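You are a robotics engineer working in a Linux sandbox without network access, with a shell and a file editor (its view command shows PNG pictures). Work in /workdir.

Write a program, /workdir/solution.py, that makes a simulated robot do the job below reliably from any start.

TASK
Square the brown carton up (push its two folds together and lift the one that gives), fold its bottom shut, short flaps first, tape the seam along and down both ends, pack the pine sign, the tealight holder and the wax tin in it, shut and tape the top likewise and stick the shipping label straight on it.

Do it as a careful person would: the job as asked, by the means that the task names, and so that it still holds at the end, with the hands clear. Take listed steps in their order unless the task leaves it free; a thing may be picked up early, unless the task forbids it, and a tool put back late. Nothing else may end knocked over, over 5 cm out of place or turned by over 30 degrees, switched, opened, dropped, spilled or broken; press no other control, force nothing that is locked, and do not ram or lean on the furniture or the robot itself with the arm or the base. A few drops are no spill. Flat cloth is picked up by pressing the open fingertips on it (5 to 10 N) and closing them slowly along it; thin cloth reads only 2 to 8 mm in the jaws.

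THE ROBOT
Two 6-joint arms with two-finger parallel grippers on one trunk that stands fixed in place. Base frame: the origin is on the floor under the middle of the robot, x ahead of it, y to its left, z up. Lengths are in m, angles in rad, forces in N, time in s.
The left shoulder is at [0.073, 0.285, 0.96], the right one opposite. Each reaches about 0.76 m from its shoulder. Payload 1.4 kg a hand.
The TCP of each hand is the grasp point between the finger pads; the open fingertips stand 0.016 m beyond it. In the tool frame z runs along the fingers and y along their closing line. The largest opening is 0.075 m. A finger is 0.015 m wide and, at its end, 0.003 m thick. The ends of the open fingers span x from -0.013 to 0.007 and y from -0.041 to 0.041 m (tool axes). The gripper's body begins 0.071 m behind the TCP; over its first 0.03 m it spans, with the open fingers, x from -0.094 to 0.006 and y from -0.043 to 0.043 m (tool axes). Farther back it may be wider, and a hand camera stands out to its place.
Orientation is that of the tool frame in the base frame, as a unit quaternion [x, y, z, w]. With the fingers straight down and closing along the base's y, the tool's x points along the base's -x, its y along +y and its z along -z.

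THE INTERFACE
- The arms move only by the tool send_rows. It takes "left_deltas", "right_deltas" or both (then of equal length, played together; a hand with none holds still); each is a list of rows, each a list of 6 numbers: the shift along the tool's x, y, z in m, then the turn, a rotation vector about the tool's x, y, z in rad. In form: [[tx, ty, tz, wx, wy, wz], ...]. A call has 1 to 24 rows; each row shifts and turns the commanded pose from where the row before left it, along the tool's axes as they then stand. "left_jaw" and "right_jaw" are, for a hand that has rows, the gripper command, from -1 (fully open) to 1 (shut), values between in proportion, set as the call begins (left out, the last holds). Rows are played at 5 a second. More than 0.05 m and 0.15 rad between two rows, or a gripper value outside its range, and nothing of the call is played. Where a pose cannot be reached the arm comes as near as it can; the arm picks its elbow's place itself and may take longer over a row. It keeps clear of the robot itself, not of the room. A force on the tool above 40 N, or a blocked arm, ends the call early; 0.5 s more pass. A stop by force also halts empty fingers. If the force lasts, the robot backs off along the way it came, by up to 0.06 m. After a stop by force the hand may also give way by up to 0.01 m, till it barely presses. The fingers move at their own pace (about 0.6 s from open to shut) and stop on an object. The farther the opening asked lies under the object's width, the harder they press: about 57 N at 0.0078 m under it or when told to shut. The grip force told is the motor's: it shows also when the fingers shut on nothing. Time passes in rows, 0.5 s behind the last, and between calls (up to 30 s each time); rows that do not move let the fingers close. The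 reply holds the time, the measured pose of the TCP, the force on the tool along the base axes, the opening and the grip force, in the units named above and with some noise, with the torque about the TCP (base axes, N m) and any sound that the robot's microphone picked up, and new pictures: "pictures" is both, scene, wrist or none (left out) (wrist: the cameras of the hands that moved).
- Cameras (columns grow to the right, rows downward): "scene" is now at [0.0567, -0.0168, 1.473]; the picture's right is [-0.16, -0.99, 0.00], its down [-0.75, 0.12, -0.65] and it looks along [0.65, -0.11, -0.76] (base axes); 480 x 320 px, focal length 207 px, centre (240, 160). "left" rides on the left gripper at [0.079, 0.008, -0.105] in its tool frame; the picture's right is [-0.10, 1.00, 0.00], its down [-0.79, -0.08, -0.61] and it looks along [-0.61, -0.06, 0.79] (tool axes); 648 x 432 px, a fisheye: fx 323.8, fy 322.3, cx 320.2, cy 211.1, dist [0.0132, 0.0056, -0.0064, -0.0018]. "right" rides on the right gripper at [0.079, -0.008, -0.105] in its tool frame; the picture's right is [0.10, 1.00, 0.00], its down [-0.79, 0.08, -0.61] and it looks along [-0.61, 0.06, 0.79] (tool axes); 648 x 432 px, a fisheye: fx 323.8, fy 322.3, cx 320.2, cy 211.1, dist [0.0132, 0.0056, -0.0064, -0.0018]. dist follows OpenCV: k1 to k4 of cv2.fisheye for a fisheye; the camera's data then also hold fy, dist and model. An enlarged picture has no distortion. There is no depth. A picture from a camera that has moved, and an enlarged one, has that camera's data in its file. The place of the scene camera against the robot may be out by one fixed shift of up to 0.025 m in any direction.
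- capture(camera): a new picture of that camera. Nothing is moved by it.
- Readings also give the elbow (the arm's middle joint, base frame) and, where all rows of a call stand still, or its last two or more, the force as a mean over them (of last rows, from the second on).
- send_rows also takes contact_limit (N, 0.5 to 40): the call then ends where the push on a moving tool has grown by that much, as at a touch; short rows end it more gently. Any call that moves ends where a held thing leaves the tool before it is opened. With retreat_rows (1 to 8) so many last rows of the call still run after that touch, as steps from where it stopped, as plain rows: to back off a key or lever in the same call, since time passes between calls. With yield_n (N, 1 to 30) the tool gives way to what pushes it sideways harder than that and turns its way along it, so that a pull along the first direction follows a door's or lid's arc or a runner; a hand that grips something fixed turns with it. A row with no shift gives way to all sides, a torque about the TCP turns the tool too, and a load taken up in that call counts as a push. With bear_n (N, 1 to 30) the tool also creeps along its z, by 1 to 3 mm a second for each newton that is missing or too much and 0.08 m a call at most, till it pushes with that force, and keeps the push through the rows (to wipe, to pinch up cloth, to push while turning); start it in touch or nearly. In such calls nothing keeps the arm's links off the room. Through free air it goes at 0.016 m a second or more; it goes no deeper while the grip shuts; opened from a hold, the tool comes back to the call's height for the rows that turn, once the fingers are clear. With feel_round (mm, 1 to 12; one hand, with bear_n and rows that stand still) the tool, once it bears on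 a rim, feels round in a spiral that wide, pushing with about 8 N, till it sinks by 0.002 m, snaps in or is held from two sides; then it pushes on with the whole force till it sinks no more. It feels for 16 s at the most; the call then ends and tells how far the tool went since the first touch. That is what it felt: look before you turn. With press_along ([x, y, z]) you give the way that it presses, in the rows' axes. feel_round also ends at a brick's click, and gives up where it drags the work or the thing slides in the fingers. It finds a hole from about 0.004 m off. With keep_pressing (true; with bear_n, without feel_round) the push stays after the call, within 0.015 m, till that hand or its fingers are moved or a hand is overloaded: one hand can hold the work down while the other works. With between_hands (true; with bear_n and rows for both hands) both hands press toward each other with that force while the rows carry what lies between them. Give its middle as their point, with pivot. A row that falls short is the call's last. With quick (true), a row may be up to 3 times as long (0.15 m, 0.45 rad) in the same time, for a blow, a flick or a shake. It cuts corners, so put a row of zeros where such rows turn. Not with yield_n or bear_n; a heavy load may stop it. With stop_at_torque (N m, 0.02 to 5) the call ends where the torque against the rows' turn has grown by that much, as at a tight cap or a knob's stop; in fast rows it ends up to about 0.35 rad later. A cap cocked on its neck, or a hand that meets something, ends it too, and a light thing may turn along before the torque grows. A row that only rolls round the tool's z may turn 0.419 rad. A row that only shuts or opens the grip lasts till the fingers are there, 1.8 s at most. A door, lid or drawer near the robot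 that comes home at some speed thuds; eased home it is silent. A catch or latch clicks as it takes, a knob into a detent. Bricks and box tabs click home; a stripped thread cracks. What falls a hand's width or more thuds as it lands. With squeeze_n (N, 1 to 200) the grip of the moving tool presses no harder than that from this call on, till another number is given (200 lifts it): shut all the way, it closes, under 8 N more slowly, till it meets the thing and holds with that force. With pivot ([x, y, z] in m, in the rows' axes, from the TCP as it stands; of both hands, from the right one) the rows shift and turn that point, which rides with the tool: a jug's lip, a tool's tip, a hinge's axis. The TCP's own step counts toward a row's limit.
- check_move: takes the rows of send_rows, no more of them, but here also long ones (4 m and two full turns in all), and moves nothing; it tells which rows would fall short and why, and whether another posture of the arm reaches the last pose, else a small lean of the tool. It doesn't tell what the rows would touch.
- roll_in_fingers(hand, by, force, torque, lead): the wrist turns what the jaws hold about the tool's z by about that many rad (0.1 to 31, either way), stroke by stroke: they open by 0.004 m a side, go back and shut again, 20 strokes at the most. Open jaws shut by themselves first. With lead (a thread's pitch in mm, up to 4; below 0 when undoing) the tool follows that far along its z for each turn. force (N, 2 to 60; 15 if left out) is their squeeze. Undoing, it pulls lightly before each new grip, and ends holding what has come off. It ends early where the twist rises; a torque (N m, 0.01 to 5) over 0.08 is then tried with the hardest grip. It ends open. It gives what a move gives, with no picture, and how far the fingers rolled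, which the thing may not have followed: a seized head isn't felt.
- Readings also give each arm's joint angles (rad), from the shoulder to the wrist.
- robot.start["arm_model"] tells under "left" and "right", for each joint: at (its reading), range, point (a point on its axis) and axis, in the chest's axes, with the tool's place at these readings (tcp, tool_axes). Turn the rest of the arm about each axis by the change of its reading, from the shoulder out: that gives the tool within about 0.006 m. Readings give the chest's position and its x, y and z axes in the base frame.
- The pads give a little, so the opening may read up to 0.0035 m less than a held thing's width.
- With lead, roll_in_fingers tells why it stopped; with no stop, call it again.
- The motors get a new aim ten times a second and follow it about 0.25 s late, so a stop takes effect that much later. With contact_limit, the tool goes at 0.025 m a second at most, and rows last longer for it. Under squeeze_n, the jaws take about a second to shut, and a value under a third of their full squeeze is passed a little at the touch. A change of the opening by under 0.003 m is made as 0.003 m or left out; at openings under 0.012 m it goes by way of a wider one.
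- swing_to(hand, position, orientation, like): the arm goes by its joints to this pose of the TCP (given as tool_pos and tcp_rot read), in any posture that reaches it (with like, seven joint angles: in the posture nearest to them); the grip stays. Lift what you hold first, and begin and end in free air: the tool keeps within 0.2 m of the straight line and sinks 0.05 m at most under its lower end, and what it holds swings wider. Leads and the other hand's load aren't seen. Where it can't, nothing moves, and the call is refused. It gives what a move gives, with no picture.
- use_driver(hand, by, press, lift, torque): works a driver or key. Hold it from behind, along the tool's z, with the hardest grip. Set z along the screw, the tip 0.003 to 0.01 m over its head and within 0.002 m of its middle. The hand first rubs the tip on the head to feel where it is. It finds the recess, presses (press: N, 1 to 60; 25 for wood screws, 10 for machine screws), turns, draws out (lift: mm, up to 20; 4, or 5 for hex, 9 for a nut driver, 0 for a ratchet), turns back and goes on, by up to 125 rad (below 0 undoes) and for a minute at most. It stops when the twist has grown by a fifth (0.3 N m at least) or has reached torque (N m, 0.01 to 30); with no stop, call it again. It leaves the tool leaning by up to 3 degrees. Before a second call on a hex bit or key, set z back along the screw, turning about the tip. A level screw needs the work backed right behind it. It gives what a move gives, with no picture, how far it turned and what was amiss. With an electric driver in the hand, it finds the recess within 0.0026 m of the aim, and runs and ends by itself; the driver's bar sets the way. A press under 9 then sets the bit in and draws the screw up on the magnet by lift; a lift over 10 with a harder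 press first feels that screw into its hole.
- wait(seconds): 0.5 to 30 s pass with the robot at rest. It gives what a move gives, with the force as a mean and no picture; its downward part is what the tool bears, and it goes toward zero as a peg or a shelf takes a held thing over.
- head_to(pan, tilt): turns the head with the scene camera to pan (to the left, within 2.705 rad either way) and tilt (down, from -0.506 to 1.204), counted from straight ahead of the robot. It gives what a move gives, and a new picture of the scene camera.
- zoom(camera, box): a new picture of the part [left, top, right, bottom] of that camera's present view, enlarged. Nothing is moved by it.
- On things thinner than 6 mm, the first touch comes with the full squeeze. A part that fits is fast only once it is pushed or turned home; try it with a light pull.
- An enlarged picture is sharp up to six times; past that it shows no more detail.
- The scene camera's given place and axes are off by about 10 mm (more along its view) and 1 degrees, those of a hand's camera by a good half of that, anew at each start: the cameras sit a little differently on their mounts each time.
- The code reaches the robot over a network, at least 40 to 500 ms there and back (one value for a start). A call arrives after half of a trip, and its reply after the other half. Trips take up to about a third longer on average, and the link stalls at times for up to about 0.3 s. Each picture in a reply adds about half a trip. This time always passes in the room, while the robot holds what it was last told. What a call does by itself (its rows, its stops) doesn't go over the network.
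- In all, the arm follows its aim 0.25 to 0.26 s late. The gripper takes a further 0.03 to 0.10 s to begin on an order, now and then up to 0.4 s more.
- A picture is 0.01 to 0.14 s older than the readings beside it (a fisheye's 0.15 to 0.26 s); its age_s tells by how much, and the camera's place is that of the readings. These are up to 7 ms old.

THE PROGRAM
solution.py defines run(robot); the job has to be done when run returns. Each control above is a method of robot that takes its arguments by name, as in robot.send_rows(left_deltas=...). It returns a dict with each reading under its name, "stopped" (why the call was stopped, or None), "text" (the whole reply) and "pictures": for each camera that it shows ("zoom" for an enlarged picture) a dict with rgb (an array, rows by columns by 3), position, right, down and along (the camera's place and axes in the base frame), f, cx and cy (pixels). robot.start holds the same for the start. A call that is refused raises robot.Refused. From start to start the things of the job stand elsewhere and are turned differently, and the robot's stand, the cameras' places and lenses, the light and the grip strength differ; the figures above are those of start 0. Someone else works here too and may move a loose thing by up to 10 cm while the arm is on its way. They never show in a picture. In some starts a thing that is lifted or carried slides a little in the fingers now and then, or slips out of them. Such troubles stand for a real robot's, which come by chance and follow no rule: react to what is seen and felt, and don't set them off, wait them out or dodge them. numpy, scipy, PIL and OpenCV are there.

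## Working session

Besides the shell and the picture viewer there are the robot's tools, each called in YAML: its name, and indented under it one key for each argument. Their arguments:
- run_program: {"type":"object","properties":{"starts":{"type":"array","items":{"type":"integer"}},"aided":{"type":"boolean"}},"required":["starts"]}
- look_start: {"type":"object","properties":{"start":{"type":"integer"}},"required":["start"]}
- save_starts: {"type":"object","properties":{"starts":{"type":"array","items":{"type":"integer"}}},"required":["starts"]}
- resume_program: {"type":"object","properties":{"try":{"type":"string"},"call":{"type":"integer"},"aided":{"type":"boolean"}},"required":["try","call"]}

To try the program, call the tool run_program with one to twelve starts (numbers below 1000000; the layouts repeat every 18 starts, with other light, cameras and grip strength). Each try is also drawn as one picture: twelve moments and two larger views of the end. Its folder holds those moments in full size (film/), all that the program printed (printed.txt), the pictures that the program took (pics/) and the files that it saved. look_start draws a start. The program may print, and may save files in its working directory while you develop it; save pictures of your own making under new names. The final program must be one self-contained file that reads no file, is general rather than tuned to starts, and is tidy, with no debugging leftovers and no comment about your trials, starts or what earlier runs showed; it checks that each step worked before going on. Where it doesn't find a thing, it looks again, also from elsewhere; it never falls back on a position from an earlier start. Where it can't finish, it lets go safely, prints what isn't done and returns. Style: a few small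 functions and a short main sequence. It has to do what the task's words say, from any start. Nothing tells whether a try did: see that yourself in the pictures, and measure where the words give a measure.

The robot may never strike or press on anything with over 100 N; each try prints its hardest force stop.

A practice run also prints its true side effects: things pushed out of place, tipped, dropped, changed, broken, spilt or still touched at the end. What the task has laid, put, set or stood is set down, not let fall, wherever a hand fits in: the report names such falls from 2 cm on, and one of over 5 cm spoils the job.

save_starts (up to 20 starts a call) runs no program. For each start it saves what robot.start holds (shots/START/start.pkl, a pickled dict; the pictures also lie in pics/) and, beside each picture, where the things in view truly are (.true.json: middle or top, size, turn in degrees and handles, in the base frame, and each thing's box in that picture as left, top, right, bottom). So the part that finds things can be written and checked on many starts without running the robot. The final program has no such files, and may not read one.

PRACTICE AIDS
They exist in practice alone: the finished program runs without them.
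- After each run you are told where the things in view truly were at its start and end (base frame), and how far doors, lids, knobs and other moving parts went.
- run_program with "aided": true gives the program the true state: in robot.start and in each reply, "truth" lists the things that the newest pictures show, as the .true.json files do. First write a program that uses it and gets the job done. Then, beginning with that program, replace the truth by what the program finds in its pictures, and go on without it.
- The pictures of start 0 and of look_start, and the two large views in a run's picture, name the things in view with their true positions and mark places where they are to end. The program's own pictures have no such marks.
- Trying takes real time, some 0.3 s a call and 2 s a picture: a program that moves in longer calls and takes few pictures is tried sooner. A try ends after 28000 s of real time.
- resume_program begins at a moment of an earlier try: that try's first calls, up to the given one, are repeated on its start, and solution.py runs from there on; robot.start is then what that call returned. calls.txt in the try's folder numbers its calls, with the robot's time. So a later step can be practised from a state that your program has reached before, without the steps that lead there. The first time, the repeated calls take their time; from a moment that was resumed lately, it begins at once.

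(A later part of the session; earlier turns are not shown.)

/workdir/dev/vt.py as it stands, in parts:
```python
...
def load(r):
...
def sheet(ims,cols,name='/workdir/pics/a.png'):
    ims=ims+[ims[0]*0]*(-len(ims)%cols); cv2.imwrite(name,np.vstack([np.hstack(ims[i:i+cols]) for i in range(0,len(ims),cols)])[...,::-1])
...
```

```bash
cd /workdir && cat src/e_square.py src/f_turn.py src/g_flaps.py
```

```text
# ---------------------------------------------------------------- squaring up


def aimed(box, ahead=0, aside=0, spin=0):
    """Fingers down, then pointed ahead and to the left by so many degrees."""
    return box.axes @ turn(AHEAD, aside) @ turn(LEFT, -ahead) @ down(spin)


def approach(arms, look, poses, **how):
    """Bring hands to their poses before a thing, and follow it if it has been moved meanwhile."""
    thing = look()
    for _ in range(4):
        goals = poses(thing)
        arms.travel(**goals, **how)
        thing = look()
        if all(norm(pose.point - goals[hand].point) < 0.012 for hand, pose in poses(thing).items()):
            return thing
    raise Trouble('it does not stay in its place')


def board_gaps(arms, box):
    corners = box.corners() * [1, 1, 0] + (TABLE + 0.007) * UP
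    return [arms.things[name].gap(corners).min() for name in ('black board', 'red board', 'leaflet')]


def lay_out(arms, eyes):
    """Drag the flat carton to where there is room beside both folds."""
    box = eyes.carton()

    def merit(x, y):
        place = box._replace(foot=on_table([x, y]), yaw=0)
        return min(*board_gaps(arms, place), 0.03) - 0.05 * abs(y - 0.05) - 0.1 * abs(x - 0.4)

    nearest = eyes.table_edge + 0.145
    goal = box._replace(foot=on_table(best(merit, nearest + np.arange(0, 0.1, 0.02), np.arange(-0.1, 0.2, 0.005))), yaw=0)

    def hands(box, height=0.0, force=0.0):
        return {hand: Pose(box.foot + s * box.along + (0.008 + height) * UP, aimed(box, 15, -15 * SIDE[hand]), -force * UP)
                for hand, s in (('left', 0.05), ('right', -0.2))}

    for _ in range(4):
        if norm(box.foot - goal.foot) < 0.025 and abs(box.yaw) < 5 and min(board_gaps(arms, box)) > min(board_gaps(arms, goal)) - 0.008:
            return
        box = approach(arms, eyes.carton, lambda box: hands(box, 0.035), opening=0)
        arms.move(step=0.012, rest=1, **in_step(hands(box), hands(box, 0, 8), hands(goal, 0, 8)))
        for _ in range(2):
            for hand in SIDE:
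                arms.trim(hand, AHEAD, LEFT)
            arms.move(rest=1, **hands(goal, 0, 8))
        arms.move(step=0.015, **in_step(hands(goal, 0, 2), hands(goal, 0.05)))
        box = eyes.carton()


def loosen(arms, eyes):
    """Start the stiff folds: pin the lower layer by its edge, and push the fold that gives up toward the pin."""
    def pin(box, ahead, height):
        return Pose(box.foot + 0.035 * box.along + (ahead - 0.1255) * box.across + height * UP, aimed(box, 14, -5, -90))

    def finger(box, skew, out=0.0, height=0.0):
        under = 0.006 * (sin(skew) * box.along + cos(skew) * UP)
        return Pose(box.fold(skew) - 0.035 * box.across - under - out * box.along + height * UP, aimed(box, 0, 30))

    box = approach(arms, eyes.carton, lambda box: dict(left=pin(box, -0.014, 0.03), right=finger(box, 0, 0.014, 0.035)), opening=0)
    arms.move(step=0.005, rest=1, left=pin(box, -0.014, -0.008), right=finger(box, 0, 0.014, -0.005))
    floor = {hand: arms.where(hand)[2] - TABLE for hand in SIDE}
    ledge = floor['left'] + CARD
    arms.move(step=0.004, rest=1, left=[pin(box, ahead, ledge + 0.0035) for ahead in (-0.014, 0.01, 0.01)])
    arms.move(step=0.003, rest=2, left=[pin(box, 0.01, ledge - 0.005), pin(box, 0.01, ledge).pushing(-15 * UP)])
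    box, held = eyes.carton(), arms.aim('left')._replace(point=arms.where('left'))

    def push(skew, force):
        pose = finger(box, skew, 0, floor['right'])
        way = unit(held.point - pose.point)
        return dict(left=held.pushing(-15 * UP - 0.5 * force * way * [1, 1, 0]), right=pose.pushing(force * way))

    arms.move(step=0.004, right=finger(box, 0, -0.004, floor['right']))
    arms.move(step=0.006, rest=8, **in_step(push(4, 4), push(12, 9), push(22, 10), push(32, 10)))
    arms.move(step=0.01, **in_step(push(22, 5), push(10, 2)))
    arms.move(step=0.015, left=[held, held.moved([-0.02, 0, 0.06])], right=[finger(box, 0, 0.014, z) for z in (0.025, 0.05)])
    expect(eyes.carton().skew > 5, 'the folds did not start')


def push_folds(arms, eyes):
    """Push the two folds together and lift the one that gives, till the carton leans the other way."""
    def hands(box, ahead, skew=None, force=0.0, lean=0.0, shift=0.0, up=-0.002, out=0.0, height=0.0):
        skew, bite = box.skew if skew is None else skew, 0.15 * sin(min(box.skew, 8))
        box = box._replace(foot=box.foot - 0.14 * shift * box.along - 0.012 * box.across)
        fixed = box.foot + HALF_LENGTH * box.along
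        way = unit(box.fold(skew) - fixed)
        left = fixed + (0.003 + out - max(up, 0) * cos(skew) / max(sin(skew), 0.5)) * box.along + (up + height) * UP
        right = box.fold(skew) - (0.009 + out) * box.along + (height - bite) * UP
        return dict(left=Pose(left, aimed(box, ahead, -lean), force * way * [1, 1, 0]),
                    right=Pose(right, aimed(box, ahead, np.interp(skew, [10, 70], [10, 0])), -force * way))

    stages = [(10, 9, 0, 0), (30, 8, 0, 0), (45, 7, 0, 0), (60, 6, 3, 0), (62, 5, 5, 0.1, 0.008), (65, 5, 10, 0.7, 0.008),
              (78, 4, 25, 1, 0.008), (90, 4, 35, 1, 0.008), (100, 4, 42, 1, 0.008), (110, 4, 50, 1, 0.008), (122, 4, 55, 1, 0.008)]
    box = eyes.carton()
    ahead, = best(lambda ahead: min(0.025, *(joints(h, w)[1].min() / 6 for h, w in in_step(*(hands(box, ahead, *s) for s in stages)).items())),
                  (0, 8, 16, 24))
    box = approach(arms, eyes.carton, lambda box: hands(box, ahead, out=0.012, height=0.035), opening=0)
    arms.move(step=0.005, rest=1, **in_step(hands(box, ahead, out=0.012), hands(box, ahead, out=-0.005)))
    stages = [hands(box, ahead, *stage) for stage in stages if stage[0] > box.skew]
    arms.move(step=0.008, rest=3, **in_step(*stages))
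    back = [hands(box, ahead, skew, 0, 45, 1, 0.008) for skew in (105, 90, 75, 60)]
    arms.move(step=0.012, **in_step(*back, hands(box, ahead, 60, 0, 45, 1, 0.008, 0.03, 0.05)))
    eyes.foresee(foot=box.foot - 0.14 * box.along, skew=70)


def press_over(arms, eyes):
    """Lean the carton over as far as its folds go, from where it springs back to square."""
    def finger(box, skew, height=0.0, force=0.0):
        moment = 0.55 * np.clip((skew - box.skew) / 48, 0, 1)
        push = (moment / 0.15 + force * cos(skew)) / sin(skew) * box.along - force * UP
        return Pose(box.fold(skew) + 0.025 * box.along + (CARD + height) * UP, aimed(box, 8, 5), push if force else ZERO)

    arms.park('left')
    box = approach(arms, eyes.carton, lambda box: dict(right=finger(box, box.skew, 0.03)), opening=0)
    arms.move(step=0.005, rest=1, right=finger(box, box.skew, -0.006))
    height = (arms.where('right') - finger(box, box.skew).point)[2]
    arms.move(step=0.007, rest=3, right=[finger(box, skew, height, 5) for skew in np.linspace(box.skew, 139, 7)])
    arms.move(step=0.01, right=[finger(box, skew, height, 5) for skew in (125, 110, 100)] + [finger(box, 90, height), finger(box, 90, 0.05)])
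    eyes.foresee(skew=90)


def square_up(arms, eyes):
    for _ in range(8):
        box = eyes.carton()
        if abs(box.skew - 90) < 4:
            return
        if box.skew < 55:
            lay_out(arms, eyes) if box.skew < 15 else None
            loosen(arms, eyes) if box.skew < 5 else None
            push_folds(arms, eyes)
        else:
            press_over(arms, eyes)
    raise Trouble('the carton is not square')


# ---------------------------------------------------------------- moving and tipping the carton


def leaning(hand, box, tilt, toward, spin=0):
    """Fingers at the hand's end of the carton: tilted from level toward ahead (0) or down (90), and spun about their length."""
    inward, lean = -SIDE[hand] * box.along, cos(toward) * box.across - sin(toward) * UP
    return frame(cos(tilt) * inward + sin(tilt) * lean, lean) @ yawed(spin)


def on_end(hand, box, point, style, out=0.0, force=0.0):
    """Fingertips on the end wall, across from a point in the carton's middle plane."""
    axes, outward = leaning(hand, box, *style), SIDE[hand] * box.along
    edge = np.array([np.interp(outward @ axes[:, 0], [-0.1, 0.1], [0.005, -0.011]), 0, 0.015])
    return Pose(point + (HALF_LENGTH + CARD + out) * outward, axes, -force * outward + min(force, 0.4) * UP, edge)


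def slide(arms, eyes, foot, yaw):
    """Take the carton between the fingertips and slide it to a place."""
    def hand_at(hand, box, style, out=0.0, force=0.0, height=0.0):
        rise = {BOTTOM_UP: -0.015, UPRIGHT: 0.015}.get(box.turns, 0)
        return on_end(hand, box, box.middle + (rise + height) * UP, style, out, force)

    def hands(box, *how):
        return {hand: hand_at(hand, box, styles[hand], *how) for hand in SIDE}

    for _ in range(4):
        box = eyes.carton()
        if norm(box.foot - foot) < 0.012 and abs(box.yaw - yaw) < 4:
            return
        goal = box._replace(foot=foot, yaw=yaw)
        styles = {hand: best(lambda *style: min(0.03, arms.room(['carton'], **{hand: [hand_at(hand, b, style, 0.02) for b in (box, goal)]})),
                             (42, 50), (70, 50, 85, 35), (0, 180)) for hand in SIDE}
        box = approach(arms, eyes.carton, lambda box: hands(box, 0.03, 0, 0.01), opening=0)
        arms.move(step=0.008, **in_step(hands(box, -0.002), hands(box, 0, 4)))
        way = [box._replace(foot=box.foot + k * (foot - box.foot), yaw=box.yaw + k * (yaw - box.yaw)) for k in (0.33, 0.67, 1)]
        arms.move(step=0.015, rest=1, **in_step(*(hands(b, 0, 4) for b in way)))
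        arms.move(step=0.01, **in_step(hands(goal), hands(goal, 0.035, 0, 0.015)))
        eyes.foresee(foot=foot, yaw=yaw)
    raise Trouble('the carton does not stay where it is slid to')


TIP_GRIPS = {LYING: (0, 0, 0.04), BOTTOM_UP: (-0.04, 0, 0), LYING_TAPED: (-0.024, 0, 0.04)}


def tip(arms, eyes, foot):
    """Lift the carton by its ends and give it a quarter turn: the open right hand turns it, the left is the pivot."""
    def hand_at(hand, box, style, angle, lift=0.0, out=0.0, force=0.0):
        after = box._replace(turns=box.turns + 1, foot=foot, yaw=0)
        k, rolled = angle / 90, turn(LEFT, angle)
        now = box._replace(foot=box.foot + k * (foot - box.foot), yaw=(1 - k) * box.yaw)
        height = (after.middle[2] - TABLE) * sin(angle) + (box.middle[2] - TABLE) * cos(angle) + lift
        style = (style[0], style[1] + angle, style[2]) if hand == 'right' else style
        return on_end(hand, now, now.foot + height * UP + now.axes @ rolled @ TIP_GRIPS[box.turns], style, out, force)

    def hands(box, *how):
        return {hand: hand_at(hand, box, styles[hand], *how) for hand in SIDE}

    def room(hand, box, style):
        way = [hand_at(hand, box, style, *how) for how in ((0, 0, 0.025), (0, 0), (45, 0.02), (90, 0), (90, 0, 0.025))]
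        return min(0.02, arms.room(['carton'], opening, **{hand: way}))

    box, opening = eyes.carton(), {'left': 0, 'right': 0.056}
    styles = dict(left=best(lambda *s: room('left', box, s), (16, 20), (30, 45, 15, 60, 80), (0, 180, 90, -90)),
                  right=best(lambda *s: room('right', box, s), (18, 22), (30, 20, 10, 0, 40, 50), (180, 0)))
    box = approach(arms, eyes.carton, lambda box: hands(box, 0, 0.01, 0.03), opening=opening)
    arms.move(step=0.008, rest=1, **hands(box, 0, 0, 0.012))
    for hand in SIDE:
        arms.trim(hand, box.across, UP)
    arms.move(step=0.006, rest=1, **in_step(hands(box, 0, 0, -0.004), hands(box, 0, 0, 0, 12)))
    arms.move(step=0.012, **in_step(*(hands(box, angle, 0.022, 0, 12) for angle in range(0, 91, 15))))
    arms.move(step=0.005, rest=1, **hands(box, 90, -0.004, 0, 12))
    arms.move(step=0.008, **in_step(hands(box, 90), hands(box, 90, 0.005, 0.03)))
    eyes.foresee(foot=foot, yaw=0, turns=box.turns + 1, flaps=(0, 0, 0, 0))


def turn_to(arms, eyes, turns):
    for _ in range(6):
        if eyes.carton().turns == turns:
            return
        slide(arms, eyes, eyes.site, 0)
        tip(arms, eyes, eyes.site)
    raise Trouble('the carton does not turn over')


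def choose_site(arms, box):
    """Where the carton is to stand: in easy reach, clear of the leaflet, and with room for the right hand."""
    def merit(x, y):
        black, red, leaflet = np.min([board_gaps(arms, Carton(on_table([x, y]), yaw, UPRIGHT, 90, [0] * 4)) for yaw in (0, TAPING_YAW)], 0)
        return min(black, 0.02) + 2 * min(leaflet, 0.03) + 0.1 * min(red, 0.15) - 0.2 * abs(y - 0.03) - 0.1 * abs(x - 0.38)

    nearest = max(0.32, box.corners()[:, 0].min() + 0.085)
    return on_table(best(merit, nearest + np.arange(0, 0.07, 0.01), np.arange(-0.08, 0.12, 0.01)))


# ---------------------------------------------------------------- the flaps

TAPING_YAW = -27


def on_flap(box, flap, angle, reach, out=0.0):
    """A point on a flap's outer face with the flap folded in by angle, the way to its free edge, and its normal."""
    inward = (box.across, -box.across, -box.along, box.along)[flap]
    hinge = (LONG_HINGE * UP - HALF_WIDTH * inward) if flap in (NEAR, FAR) else (SHORT_HINGE * UP - HALF_LENGTH * inward)
    edgeward, normal = cos(angle) * UP + sin(angle) * inward, sin(angle) * UP - cos(angle) * inward
    return box.middle + hinge - CARD / 2 * inward + reach * edgeward + (0.002 + out) * normal, edgeward, normal


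def fold_short_flaps(arms, eyes):
    """Bend both short flaps right down into the carton, so that they stay down when let go."""
    def finger(hand, box, angle, force=0.0, out=0.0):
        point, _, normal = on_flap(box, LEFT_END if hand == 'left' else RIGHT_END, angle, np.interp(angle, [90, 150], [0.055, 0.045]), out)
        axes = leaning(hand, box, np.interp(angle, [0, 90, 135, 150, 180], [40, 50, 58, 64, 89]), np.interp(angle, [0, 120], [70, 82]))
        return Pose(point + 0.005 * box.across, axes, -force * normal, np.array([np.interp(angle, [0, 90], [0, 0.005]), 0, 0.016]))

    def hands(box, *how):
        return {hand: finger(hand, box, *how) for hand in SIDE}

    for _ in range(3):
        box = eyes.carton()
        if min(box.flaps[LEFT_END], box.flaps[RIGHT_END]) > 88:
            return
        start = max(0, min(box.flaps[LEFT_END], box.flaps[RIGHT_END], 70) - 10)
        box = approach(arms, eyes.carton, lambda box: hands(box, start, 0, 0.03), opening=0)
        arms.move(step=0.01, **in_step(*(hands(box, a, min(3, a / 15)) for a in np.linspace(start, 150, 11))))
        for hand in SIDE:
            arms.move(step=0.01, rest=2, **{hand: [finger(hand, box, a, 4) for a in (165, 178)]})
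            arms.move(step=0.012, **{hand: [finger(hand, box, a, 3) for a in (165, 150)]})
        arms.move(step=0.015, **in_step(*(hands(box, a) for a in (135, 120, 105, 90, 75)), hands(box, 45, 0, 0.035)))
        eyes.foresee(flaps=(0, 0, 97, 97))
    raise Trouble('the short flaps do not stay down')


def on_seam(hand, box, along, across, force=0.0, height=0.0, toward=90):
    point = box.top + along * box.along + across * box.across + height * UP
    return Pose(point, leaning(hand, box, 45, toward), -force * UP, np.array([0.003, 0, 0.016]))


def fold_long_flaps(arms, eyes):
    """Fold the near flap while the right hand steadies the carton by the far one, then that; the right hand keeps both shut."""
    def finger(hand, box, angle, force=0.0, out=0.0, reach=0.062, height=0.0):
        point, _, normal = on_flap(box, NEAR if hand == 'left' else FAR, angle, reach, out + 0.004 * cos(angle) ** 2)
        along, toward = (np.interp(angle, [30, 75], [0, 0.02]), 45 + angle / 4) if hand == 'left' else (-0.04, 85)
        return Pose(point + along * box.along + height * UP, leaning(hand, box, 42, toward), -force * normal, np.array([0, 0, 0.016]))

    def pinch(box, angle, force=ZERO):
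        point = on_flap(box, FAR, angle, 0.058, -0.002)[0] - 0.045 * box.along
        return Pose(point, turn(box.along, -angle) @ leaning('right', box, 42, 90), force, ZERO)

    def fold(hand, flap, stages):
        for angle, force in stages:
            steady = dict(right=pinch(box, 25, -4 * UP - force * cos(angle) * box.across)) if hand == 'left' else {}
            arms.move(step=0.008, rest=1, **{hand: finger(hand, box, angle, force)}, **steady)
            arms.trim(hand, on_flap(box, flap, angle, 0)[1])

    box = approach(arms, eyes.carton, lambda box: dict(left=finger('left', box, 0, 0, 0.025, height=0.04), right=pinch(box, box.flaps[FAR]).back(0.055)),
                   opening={'left': 0, 'right': 0.05})
    arms.move(step=0.012, rest=1, left=finger('left', box, 0, 0, 0.02), right=pinch(box, box.flaps[FAR]))
    arms.grip(right=0)
    expect(0.0005 < arms.gap('right') < 0.008, 'the far flap is not between the fingers')
    arms.move(step=0.008, right=[pinch(box, angle, -5 * UP) for angle in (15, 30, 45)])
    arms.move(step=0.008, rest=1, left=finger('left', box, 0), right=pinch(box, 25, -4 * UP))
    arms.trim('left', UP, box.along)
    fold('left', NEAR, ((15, 5), (30, 8), (45, 7), (60, 6), (75, 5), (90, 8)))
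    arms.move(step=0.01, right=[pinch(box, 55, -2 * UP), pinch(box, 40)])
    arms.move(rest=2, opening=0.045, right=pinch(box, 35))
    arms.move(step=0.015, right=pinch(box, 30).back(0.06))
    arms.move(step=0.015, opening=0, right=[finger('right', box, 25, 0, 0.02, 0.085), finger('right', box, 25, 0, 0.012)])
    fold('right', FAR, ((45, 2), (60, 3), (75, 4), (90, 8)))
    arms.move(step=0.008, rest=1, left=on_seam('left', box, 0.025, -0.018, 10, toward=68), right=on_seam('right', box, -0.04, 0.012, 10))
    arms.move(step=0.008, rest=2, opening=0.04, right=on_seam('right', box, -0.06, 0, 12))
    arms.move(step=0.008, right=on_seam('right', box, -0.075, 0, 16))
    arms.withdraw('left', by=0.08)
    eyes.foresee(flaps=(90, 90, 90, 90))
    expect(min(eyes.carton().flaps[:2]) > 80, 'the long flaps are not shut')
```

```bash
cd /workdir && cat src/h_tape.py; cat dev/aid.py dev/m1.py dev/vt.py dev/b.sh dev/p.sh
```

```text
# ---------------------------------------------------------------- the tape gun

CARRY_HOLD = handle_hold(1, 75, 0.215)
WORK_HOLD = handle_hold(-1, 75, 0.195)


def pick_gun(arms, eyes, hold):
    arms.arm['left'].take()
    gun = approach(arms, eyes.gun, lambda gun: dict(left=hold.pose(gun).back(0.07)), opening=0.06)
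    arms.move(step=0.015, rest=1, left=hold.pose(gun))
    arms.grip(left=0)
    expect(0.012 < arms.gap('left') < 0.035, 'the handle is not between the fingers')
    arms.arm['left'].take(*hold.load())
    arms.things.pop('gun')
    arms.move(step=0.012, left=hold.pose(gun).moved(0.03 * UP))
    return gun


def put_gun(arms, eyes, hold, gun):
    arms.move(step=0.02, rest=1, left=hold.pose(gun).moved(0.025 * UP))
    arms.trim('left', AHEAD, LEFT)
    arms.move(step=0.006, rest=1, left=hold.pose(gun).moved(-0.004 * UP))
    arms.arm['left'].take()
    arms.move(left=hold.pose(gun))
    arms.grip(left=0.06)
    arms.move(step=0.02, left=hold.pose(gun).back(0.08))
    eyes.foresee_gun(gun)


def shift_gun(arms, eyes, goal):
    """Turn the lying gun round on its board; the handle's far end leads the roller past the feeder."""
    gun = pick_gun(arms, eyes, CARRY_HOLD)
    way = []
    for k in (0.25, 0.5, 0.75):
        axes = yawed((1 - k) * yaw_of(gun.axes[:, 0]) + k * yaw_of(goal.axes[:, 0]))
        roll = (1 - k) * (gun.roller + gun.axes @ ROLL) + k * (goal.roller + goal.axes @ ROLL) - 0.12 * k * (1 - k) * AHEAD
        way.append(CARRY_HOLD.pose(Gun(roll - axes @ ROLL + 0.03 * UP, axes)))
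    arms.move(step=0.02, left=way)
    put_gun(arms, eyes, CARRY_HOLD, goal)


def gun_stand(arms, home):
    """Where the gun waits between jobs: across the free end of its board, so that both holds reach it."""
    board = arms.things['black board']

    def lying(yaw, aside):
        roll = board.middle + board.axes @ [-0.085, aside, 0]
        return Gun(np.array([*roll[:2], home.roller[2]]) - yawed(yaw) @ ROLL, yawed(yaw))

    def room(*place):
        poses = [hold.pose(lying(*place)).back(by) for hold in (CARRY_HOLD, WORK_HOLD) for by in (0, 0.07)]
        return min(0.025, joints('left', poses)[1].min() / 6)

    return lying(*best(room, (-80, -90, -70, -100, -60, -110), (0.06, 0.03, 0.0)))


def roller_at(box, hold, along, height, lean, push=0.0, press=0.0):
    """The gun upright in the seam's plane, its handle leaning toward the left end."""
    nose, way = -cos(lean) * UP - sin(lean) * box.along, cos(lean) * box.along - sin(lean) * UP
    gun = Gun(box.top + along * box.along + height * UP, np.column_stack([nose, -way, np.cross(way, nose)]))
    return hold.pose(gun, push * box.along - press * UP)


def sight_gun(arms, eyes, hold):
    """Measure how the gun really sits in the hand."""
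    tcp, axes = arms.reading('left')
    gun = eyes.held_gun(hold.gun(tcp, axes))
    hold = Hold(axes.T @ (gun.roller - tcp), axes.T @ gun.axes)
    arms.arm['left'].take(*hold.load())
    return hold


def tack(arms, box, hold):
    """A short strip across the middle of the seam keeps the flaps shut while the right hand makes way."""
    arms.move(step=0.012, rest=2, left=roller_at(box, hold, 0, 0.028, 25))
    arms.trim('left')
    arms.move(step=0.005, rest=1, left=[roller_at(box, hold, 0, 0.008, 25), roller_at(box, hold, 0, ROLLER, 25, 0, 6)])
    arms.move(step=0.01, rest=1, left=roller_at(box, hold, 0.06, ROLLER, 25, 0, 6))
    arms.move(step=0.012, left=[roller_at(box, hold, s, z, 25) for s, z in ((0.06, ROLLER), (0.06, 0.08), (0.08, 0.12))])


def steady(box, force=0.0, height=0.0):
    """The right fingertips on the far flap, the hand leaning out of the gun's way."""
    outward = box.axes @ [sin(40), -cos(40), 0]
    axes = frame(-sin(55) * outward - cos(55) * UP, UP)
    return Pose(box.top - 0.04 * box.along + 0.055 * box.across + height * UP, axes, -force * UP, np.array([-0.011, 0, 0.015]))


def run_strip(arms, box, hold):
    """One strip up the right end, along the seam and down the left end, cut off on the blade."""
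    end, tail = HALF_LENGTH + CARD, 0.058

    def at(*how):
        return roller_at(box, hold, *how)

    arms.move(step=0.025, rest=1, left=[at(-0.145, 0.05, 8), at(-0.145, -tail, 6)])
    arms.trim('left')
    arms.move(step=0.005, rest=2, left=[at(-end - ROLLER, -tail, 6), at(-end - ROLLER, -tail, 6, 3)])
    arms.move(step=0.007, left=[at(-end - ROLLER * cos(a), ROLLER * sin(a), 8 + a / 8, 3 * cos(a), 5 * sin(a)) for a in (0, 30, 60, 90)])
    for along, lean in ((-0.04, 30), (0.03, 40), (0.09, 50)):
        arms.move(step=0.01, left=at(along, ROLLER, lean, 0, 6))
        arms.trim('left', box.across)
    arms.trim('left', box.along)
    arms.move(step=0.005, left=[at(end + ROLLER * sin(a), ROLLER * cos(a), 50 + a / 7, 2 * cos(a), 4 * cos(a) + 2 * sin(a)) for a in (0, 30, 60, 90)])
    arms.move(step=0.006, rest=1, left=[at(end + ROLLER, -0.015, 63, 0, 2), at(end + ROLLER, -0.03, 63, -3, 2)])
    arms.trim('left', UP, box.across)
    arms.move(step=0.006, rest=1, left=at(end + ROLLER, -tail, 63, -3, 2))
    arms.move(step=0.008, left=at(end + ROLLER, -tail, 28, -3))
    arms.move(step=0.012, left=[at(0.16, -0.03, 25), at(0.17, 0.06, 20)])


def tape_seam(arms, eyes, stand):
    pick_gun(arms, eyes, WORK_HOLD)
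    arms.move(left=arms.aim('left').moved(0.08 * UP))
    box = eyes.carton()
    arms.travel(left=roller_at(box, WORK_HOLD, 0.03, 0.05, 25))
    hold = sight_gun(arms, eyes, WORK_HOLD)
    tack(arms, box, hold)
    arms.withdraw('right')
    box = eyes.carton()
    expect(min(box.flaps[:2]) > 80, 'the tack does not hold')
    arms.travel(right=steady(box, 0, 0.03), opening=0)
    arms.move(step=0.008, rest=1, right=[steady(box), steady(box, 14)])
    arms.move(rest=2, left=roller_at(box, hold, -0.06, 0.05, 15))
    hold = sight_gun(arms, eyes, hold)
    run_strip(arms, box, hold)
    arms.withdraw('right')
    arms.travel(left=hold.pose(stand).moved(0.08 * UP))
    put_gun(arms, eyes, hold, stand)


# ======== development only: truth-backed eyes, logging ========
import pickle, os
np.set_printoptions(precision=3, suppress=True, linewidth=160)
def carton_fit(th):
    def model(x):
        K=Rot.from_rotvec(x[3:6]).as_matrix(); H,L,W=K.T; a=x[6]; d=-np.cos(a)*L+np.sin(a)*W; n=np.sin(a)*L+np.cos(a)*W; o=x[:3]
        side={'front':(o-0.075*d-0.00175*W,L,0.051),'back':(o+0.075*d+0.00175*W,-L,0.051),'left':(o+0.105*L+0.00175*n,d,0.047),'right':(o-0.105*L-0.00175*n,-d,0.047)}
        r=[]
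        for k,(p,ax,h) in side.items():
            t=th.get('brown carton %s wall'%k)
            if t: r+=[*(p-t['centre']),*(0.1*(H+t['axis'])),0.1*(a-np.radians(180-t['now'] if k=='back' else t['now']))]
            for e,sg in (('bottom',1),('top',-1)):
                t=th.get('brown carton %s %s flap'%(k,e))
                if t: r+=[*(p-sg*h*H-t['pivot']),*(0.1*(sg*ax-t['axis']))]
        return r+[1e-5*(a-np.pi/2)]*7
    top=None
    for b in (0,1.57,-1.57,3.0):
        s=least_squares(model,[0.4,0,0.82,0,b,0,1.4])
        if top is None or s.cost<top.cost: top=s
        if top.cost<2e-5: break
    x=top.x
    return x[:3],Rot.from_rotvec(x[3:6]).as_matrix(),np.degrees(x[6])
def true_carton(th,old):
    o,K,a=carton_fit(th); yaw=yaw_of(K[:,1])-90; H=yawed(yaw).T@K[:,0]
    pitch=np.degrees(np.arctan2(-H[2],H[0])); turns=int(round(pitch/90))%4
    foot=on_table(o+(0.075*cos(a)*K[:,1] if turns==0 else 0))
    names={1:('front bottom','back bottom','left bottom','right bottom'),3:('back top','front top','left top','right top')}.get(turns)
    flaps=tuple(th.get('brown carton %s flap'%n,{'now':old.flaps[i]})['now'] for i,n in enumerate(names)) if names else (0,0,0,0)
    box=Carton(foot,yaw,turns,a,flaps)
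    return box,(wrap(pitch,90),np.degrees(np.arcsin(K[2,1])),o[2]-box.middle[2])
def true_gun(t,G0):
    c=np.array(t['centre']); d=np.array(t['handles'][0])-c
    def f(w):
        G=Rot.from_rotvec(w).as_matrix()@G0; n=G[:,0]
        return [*((G@[-0.0935,-0.017,0]-d)/0.0005),(np.degrees(np.arccos(np.clip(G[2,2],-1,1)))-t['tilt'])/0.3,*(0.02*w),wrap(yaw_of(n)-t['yaw'])/0.5]
    G=yawed(t['yaw']) if t['tilt']<3 else Rot.from_rotvec(least_squares(f,np.zeros(3)).x).as_matrix()@G0
    return Gun(c+G@[0.1415,-0.0505,0],G)
def true_block(t):
    lo,hi=t['foot_top_z']; return Block(np.array([*t['centre'][:2],(lo+hi)/2]),yawed(t['yaw']),np.array([*t['size'][:2],hi-lo])/2)
def leaflet_block(foot,yaw):
    axes=yawed(yaw)@turn(LEFT,15); return Block(foot+axes@[0.005,0,0.137],axes,np.array([0.005,0.21,0.137]))
class TrueEyes:
    def __init__(s,robot,arms):
        s.robot,s.arms=robot,arms; s.data=[]; s.box=Carton(on_table([0.4,0.03]),0,0,2,(0,0,0,0)); s.lying_gun=None; s.said=None
    def head(s):
        r=s.robot.head_to(pan=0,tilt=1.0); s.pic=r['pictures']['scene']; s.keep('all',s.pic,r); return {t['name']:t for t in r['truth']}
    def keep(s,tag,pic,r,**more):
        pic=dict(pic); pic['rgb']=cv2.imencode('.png',pic['rgb'])[1]
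        with open('data.pkl','ab') as f:
            pickle.dump(dict(tag=tag,pic=pic,truth=r['truth'],time=s.arms.reply['time'],pose={h:s.arms.reading(h) for h in SIDE},gap={h:s.arms.gap(h) for h in SIDE},
                held={h:np.array(s.arms.arm[h].held) for h in SIDE},**more),f)
    def snap(s,tag,pt,size,**more):
        p=s.pic; d=np.array(pt)-p['position']; z=d@p['along']; half=min(150,size*p['f']/z)
        u=np.clip(p['cx']+p['f']*(d@p['right'])/z,half*1.5,480-half*1.5); v=np.clip(p['cy']+p['f']*(d@p['down'])/z,half,320-half)
        r=s.robot.zoom(camera='scene',box=[int(u-half*1.5),int(v-half),int(u+half*1.5),int(v+half)])
        s.keep(tag,r['pictures']['zoom'],r,**more); return {t['name']:t for t in r['truth']}
    def survey(s):
        th=s.head(); T=s.arms.things
        th.update(s.snap('left',[0.45,0.33,0.78],0.22)); th.update(s.snap('right',[0.42,-0.42,0.76],0.2)); th.update(s.snap('middle',[0.47,-0.03,0.78],0.28))
        t=th['shipping label']; Y=yawed(t['yaw']+90); p=on_table(t['centre'])
        T['black board']=Block(p+Y@[-0.065,-0.072,0.0075],Y,np.array([0.165,0.14,0.0075])); T['feeder']=Block(p+Y@[0.018,0,0.0525],Y,np.array([0.069,0.06,0.0375]))
        if 'black work board' in th and norm(true_block(th['black work board']).middle-T['black board'].middle)>0.003: print('board differs',th['black work board'],T['black board'])
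        if 'red work board' in th: T['red board']=true_block(th['red work board'])
        else: print('no red board'); T['red board']=Block(on_table(np.mean([th[n]['centre'] for n in GOODS],0))+0.0075*UP,yawed(th['pine sign']['yaw']),np.array([0.1,0.13,0.0075]))
        t=th.get('carton leaflet')
        if t: T['leaflet']=leaflet_block(on_table(t['centre'])-0.0965*yawed(t['yaw']+90)[:,0],t['yaw']+90)
        else: print('no leaflet in truth'); T['leaflet']=leaflet_block(on_table([max(0.45,s.carton().foot[0]+0.15),0]),0)
        for n in GOODS: T[n]=true_block(th[n])
        s.lying_gun=true_gun(th['red tape gun'],np.eye(3)); T['gun']=s.lying_gun.block()
        s.box=true_carton(th,s.box)[0]; s.table_edge=s.carton().corners()[:,0].min()-0.015
    def foresee(s,**k): s.box=s.box._replace(**k); s.arms.things['carton']=s.box.block()
    def foresee_gun(s,gun): s.lying_gun=gun; s.arms.things['gun']=gun.block()
    def carton(s):
        b=s.box.block(); guess=tuple(s.box)
        s.box,off=true_carton(s.snap('carton',b.middle,0.19,guess=guess),s.box); s.foresee(); b=s.box
        text='BOX %d (%.3f %.3f) y%.0f a%.0f %s%s'%(b.turns,*b.foot[:2],b.yaw,b.skew,np.round(b.flaps).astype(int) if b.turns%2 else '',' OFF %.0f %.0f %.3f'%off if max(abs(off[0]),abs(off[1]),abs(off[2])*500)>2.5 else '')
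        if text!=s.said: log(s.arms,text)
        s.said=text; return s.box
    def gun(s):
        t=s.snap('gun',s.lying_gun.block().middle,0.17,guess=tuple(s.lying_gun)).get('red tape gun')
        if t: s.foresee_gun(true_gun(t,s.lying_gun.axes))
        else: print('gun not in truth')
        return s.lying_gun
    def held_gun(s,guess):
        t=s.snap('held',guess.roller+guess.axes@[-0.08,0.03,0],0.13,guess=tuple(guess)).get('red tape gun')
        gun=true_gun(t,guess.axes); log(s.arms,'held gun off %s %s'%(np.round(1000*(gun.roller-guess.roller)),np.degrees(Rot.from_matrix(gun.axes@guess.axes.T).as_rotvec()).round()))
        return gun
def log(arms,text): print('%4.0f #%d %s'%(arms.reply['time'],CALLS[0],text))
CALLS=[0]
class Counted:
    def __init__(s,r): s._r=r; s.start=r.start; s.Refused=r.Refused
    def __getattr__(s,n):
        def call(**k):
            CALLS[0]+=1; r=getattr(s._r,n)(**k)
            extra=[l for l in r.get('text','').split('\n') if l and not l.startswith(('time','left','right','chest','head','stops so far','stopped in','picture','zoom','truth'))]
            if extra and n=='send_rows': print('     #%d'%CALLS[0],' | '.join(extra)[:110])
            return r
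        return call
def traced(name):
    f=globals()[name]
    def g(arms,*a,**k):
        log(arms,'> '+name); return f(arms,*a,**k)
    g.__name__=name; globals()[name]=g
for n in 'lay_out loosen push_folds press_over slide tip fold_short_flaps fold_long_flaps shift_gun tape_seam tack run_strip'.split(): traced(n)
_row=Arm.row
def row(s,aim):
    q,m=joints(s.name,[aim])
    if m[0]<-0.03 and CALLS[0]!=getattr(s,'warned',None): s.warned=CALLS[0]; print('     #%d REACH'%CALLS[0],s.name,aim.point,q[0].round(1),m.round(2))
    return _row(s,aim)
Arm.row=row

def run(robot):
    import traceback
    robot=Counted(robot); arms=Arms(robot)
    try: main(arms,EYES(robot,arms))
    except Trouble as e: log(arms,'TROUBLE %s'%e)
    except Exception: print(traceback.format_exc()[-700:])
    robot.head_to(pan=2.5,tilt=-0.4)
EYES=TrueEyes
def show_tips(arms,eyes):
    box=eyes.box
    for k,(dy,z,tilt,toward) in enumerate(((0.0,0.05,32,45),(0.09,0.17,20,40),(-0.08,0.1,25,45))):
        for hand in SIDE:
            p=np.array([np.clip(box.foot[0]-0.03,0.33,0.44),box.foot[1]-0.075+SIDE[hand]*dy,TABLE+z]); b=box._replace(yaw=0)
            st=best(lambda *s:min(0.03,arms.room(**{hand:[Pose(p,leaning(hand,b,*s))]})),(tilt,tilt+8,tilt+16),(toward,toward+15,toward+30),(180,))
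            arms.travel(**{hand:Pose(p,leaning(hand,b,*st))},opening=0); arms.move(rest=1,**{hand:arms.aim(hand)})
            eyes.snap('tip',p,0.08,hand=hand); arms.park(hand)
def main(arms,eyes):
    arms.park(); eyes.survey(); eyes.site=choose_site(arms,eyes.box); home=eyes.gun(); stand=gun_stand(arms,home)
    print('site',eyes.site[:2],'stand',stand.roller[:2],round(yaw_of(stand.axes[:,0])))
    show_tips(arms,eyes)
    pickle.dump((arms.things,eyes.box,eyes.site,home,stand),open('things.pkl','wb')) if 0 else 0
import pickle,glob,sys,time,re
for f in sorted(glob.glob('/workdir/src/[a-y]*.py')): exec(open(f).read())
exec(open('/workdir/dev/aid.py').read())
def load(r):
    out=[]
    with open(r+'/data.pkl','rb') as f:
        while True:
            try: d=pickle.load(f)
            except EOFError: break
            out+=d if isinstance(d,list) else [d]
    for d in out:
        if d['pic']['rgb'].ndim<3: d['pic']['rgb']=cv2.imdecode(d['pic']['rgb'],1)
        d['th']={t['name']:t for t in d.get('truth') or []}
    return out
def draw(v,*shapes,scale=2,colour=(0,255,255)):
    im=cv2.resize(v.picture['rgb'],None,fx=scale,fy=scale,interpolation=cv2.INTER_CUBIC)
    im=(im*(0.6+0.4*cv2.resize(v.open,None,fx=scale,fy=scale))[...,None]).astype(np.uint8)
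    for s in shapes:
        for u in v.project(Sketch(s,v.eye,0.006).points if isinstance(s,tuple) else s): cv2.circle(im,tuple(int(k) for k in np.round((u+0.5)*scale-0.5)),1 if scale>1 else 0,colour,-1)
    return im
def sheet(ims,cols,name='/workdir/pics/a.png'):
    ims=ims+[ims[0]*0]*(-len(ims)%cols); cv2.imwrite(name,np.vstack([np.hstack(ims[i:i+cols]) for i in range(0,len(ims),cols)])[...,::-1])
def truth_shapes(D):
    th={}
    for d in D[:5]: th.update(d['th'])
    t=th['brown carton inside']; box=Carton(on_table(t['top'])+0.045*yawed(t['yaw']+90)[:,0],t['yaw']+90,0,2,(0,0,0,0)); t=th['shipping label']; lab=[*t['centre'][:2],t['yaw']+90]
    bb=[*(np.array(t['centre'])+yawed(lab[2])@[-0.065,-0.072,0])[:2],lab[2]]
    out=[('carton',carton_shape(box),[*box.foot[:2],box.yaw,box.skew,0,0,0,0],'card'),('gun',slab(LABEL,LABEL_HEIGHT),lab,'white'),('gun',slab(BLACK_BOARD,TABLE),bb,'grey')]
    if 'red work board' in th: t=th['red work board']; out.append(('goods',slab(RED_BOARD,TABLE),[*t['centre'][:2],t['yaw']],'maroon'))
    return th,out
cd /workdir; cat src/[a-c]*.py $(ls src/d_*.py 2>/dev/null) src/[e-y]*.py dev/aid.py dev/$1.py > solution.py; python3 -m py_compile solution.py
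cd /workdir; cat $(ls -d runs/* | tail -1)/printed.txt | cut -c1-${1:-220}
```

```bash
cd /workdir && ls runs | tail -20 && cat > dev/v1.py <<'EOF'
exec(open('/workdir/dev/vt.py').read())
D=load('runs/064_start0')
print([(d['tag'],d['pic']['f'].__round__()) for d in D])
sheet([d['pic']['rgb'] for d in D][:9],3)
for n,t in {**D[0]['th'],**D[1]['th'],**D[2]['th']}.items():
    if 'flap' in n or 'wall' in n: continue
    print(n,{k:v for k,v in t.items() if k not in ('name','box')})
EOF
python3 dev/v1.py
```

```text
056_start1
057_start1
058_start1
059_start1
060_start10
060_start14
060_start15
060_start16
061_start1
062_start1
063_start1
064_start0
064_start11
064_start14
064_start17
064_start3
064_start4
065_start0
066_start0
066_start14
[('all', 207), ('carton', 506), ('gun', 624), ('goods', 719), ('carton', 735), (('left', 0), 1614), (('left', 1), 1614), (('left', 3), 1398), (('left', 4), 1601), (('right', 0), 1654), (('right', 1), 1654), (('right', 2), 1504), (('right', 3), 1350), (('right', 4), 1654)]
pine sign {'centre': [0.582, -0.487, 0.764], 'size': [0.14, 0.05, 0.019], 'yaw': -94.0, 'tilt': 0, 'foot_top_z': [0.755, 0.774]}
brown carton inside {'top': [0.386, -0.092, 0.818], 'size': [0.198, 0.138], 'yaw': -93.0}
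tealight holder {'centre': [0.458, -0.525, 0.775], 'size': [0.052, 0.052, 0.04], 'yaw': -100.0, 'tilt': 0, 'foot_top_z': [0.755, 0.795]}
wax tin {'centre': [0.468, -0.427, 0.769], 'size': [0.056, 0.056, 0.028], 'yaw': -96.0, 'tilt': 0, 'foot_top_z': [0.755, 0.783]}
shipping label {'centre': [0.628, 0.351, 0.83], 'size': [0.076, 0.114, 0.0], 'yaw': -87.0, 'tilt': 0, 'foot_top_z': [0.829, 0.831]}
red work board {'centre': [0.513, -0.48, 0.747], 'size': [0.2, 0.26, 0.015], 'yaw': -96.0, 'tilt': 0, 'foot_top_z': [0.74, 0.755]}
```

View /workdir/pics/a.png

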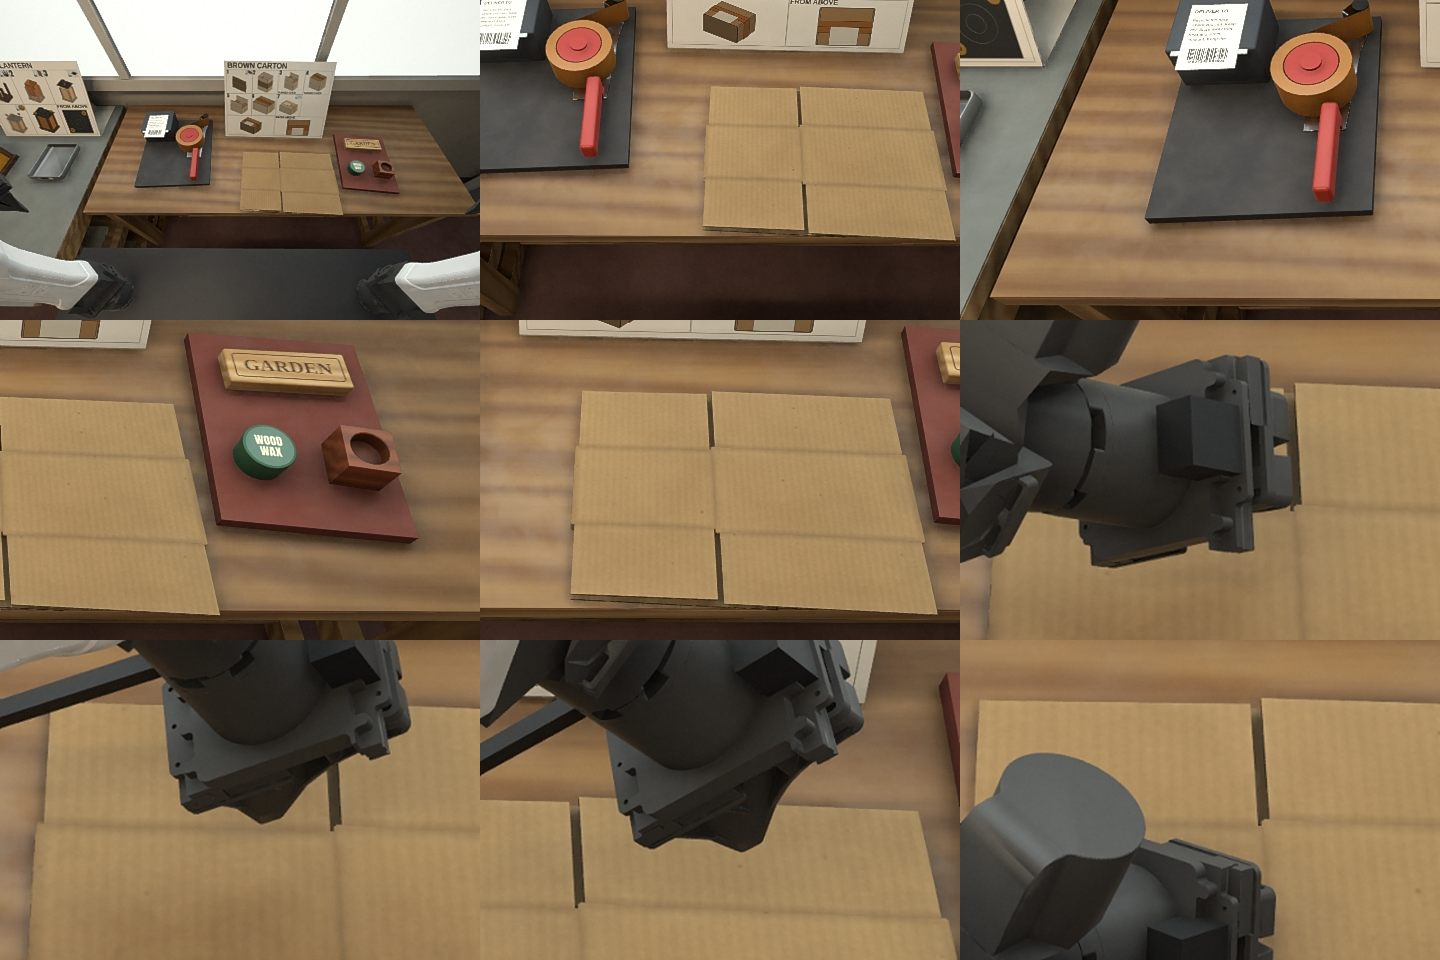

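```bash
cd /workdir && cat > dev/v1.py <<'EOF'
exec(open('/workdir/dev/vt.py').read())
ims=[]
for r in ('runs/066_start0','runs/066_start14'):
    D=load(r)
    print([(d['tag'],d['pic']['f'].__round__()) for d in D])
    ims+=[cv2.resize(d['pic']['rgb'],None,fx=0.67,fy=0.67,interpolation=cv2.INTER_AREA) for d in D if d['tag'] in('tip','all','middle')]
sheet(ims,4)
print(pickle.load(open('dev/mounts.pkl','rb')))
EOF
python3 dev/v1.py; ls shots | head -30
```

```text
[('all', 207), ('left', 575), ('right', 630), ('middle', 459), ('carton', 662)]
[('all', 192), ('left', 575), ('right', 635), ('middle', 456), ('carton', 662), ('carton', 632), ('gun', 684), ('tip', 1432), ('tip', 1432), ('tip', 1231), ('tip', 1231), ('tip', 1338), ('tip', 1338)]
{'runs/064_start0': array([ 0.013,  0.008, -0.011,  0.007, -0.007,  0.008]), 'runs/064_start11': array([ 0.   , -0.011,  0.008, -0.005,  0.003, -0.005]), 'runs/064_start14': array([-0.015, -0.005,  0.001,  0.004, -0.005, -0.002]), 'runs/064_start17': array([ 0.008,  0.016, -0.01 , -0.002,  0.015, -0.009]), 'runs/064_start3': array([ 0.011,  0.   , -0.004,  0.01 ,  0.001,  0.007]), 'runs/064_start4': array([-0.008,  0.004, -0.004, -0.003, -0.022,  0.009])}
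0
1
10
11
12
13
14
15
16
17
2
3
4
5
6
7
8
9
```

View /workdir/pics/a.png

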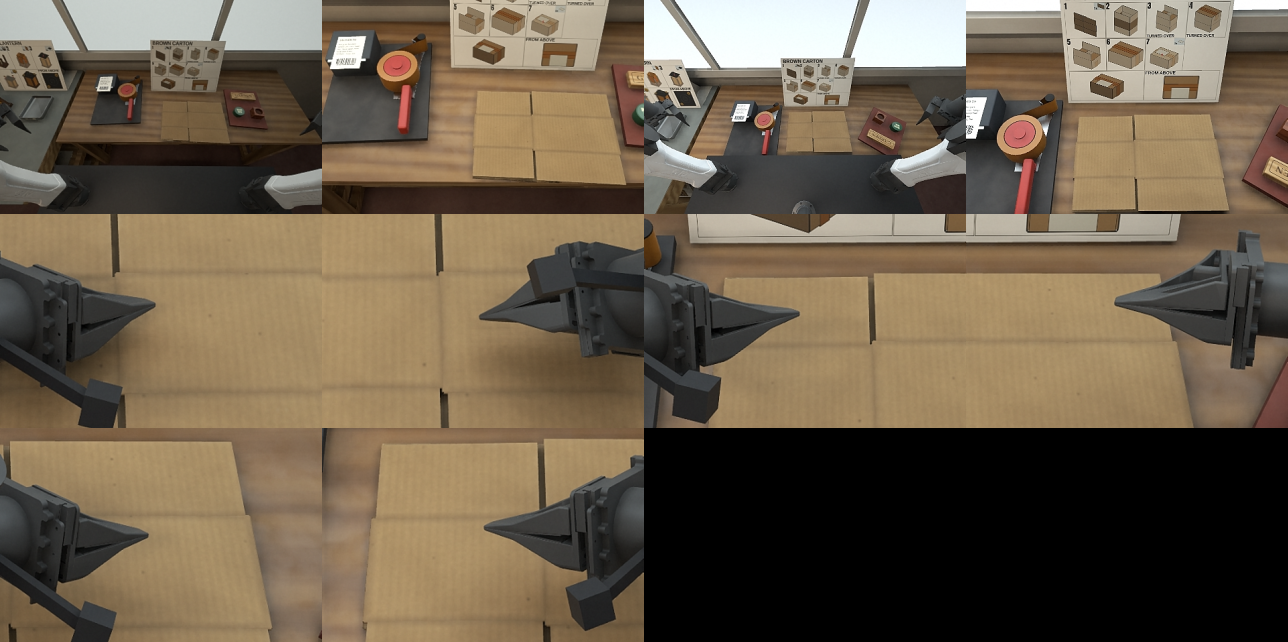

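```bash
cd /workdir && ls shots/0 shots/0/pics && python3 - <<'EOF'
import cv2,numpy as np,glob
ims=[cv2.resize(cv2.imread(glob.glob(f'shots/{i}/pics/*scene.png')[0]),None,fx=0.6,fy=0.6,interpolation=cv2.INTER_AREA) for i in range(18)]
ims+=[ims[0]*0]*2
cv2.imwrite('pics/a.png',np.vstack([np.hstack(ims[i:i+5]) for i in range(0,20,5)]))
EOF
```

```text
shots/0:
pics
start.pkl

shots/0/pics:
000_left.json
000_left.png
000_left.true.json
000_right.json
000_right.png
000_right.true.json
000_scene.json
000_scene.png
000_scene.true.json
```

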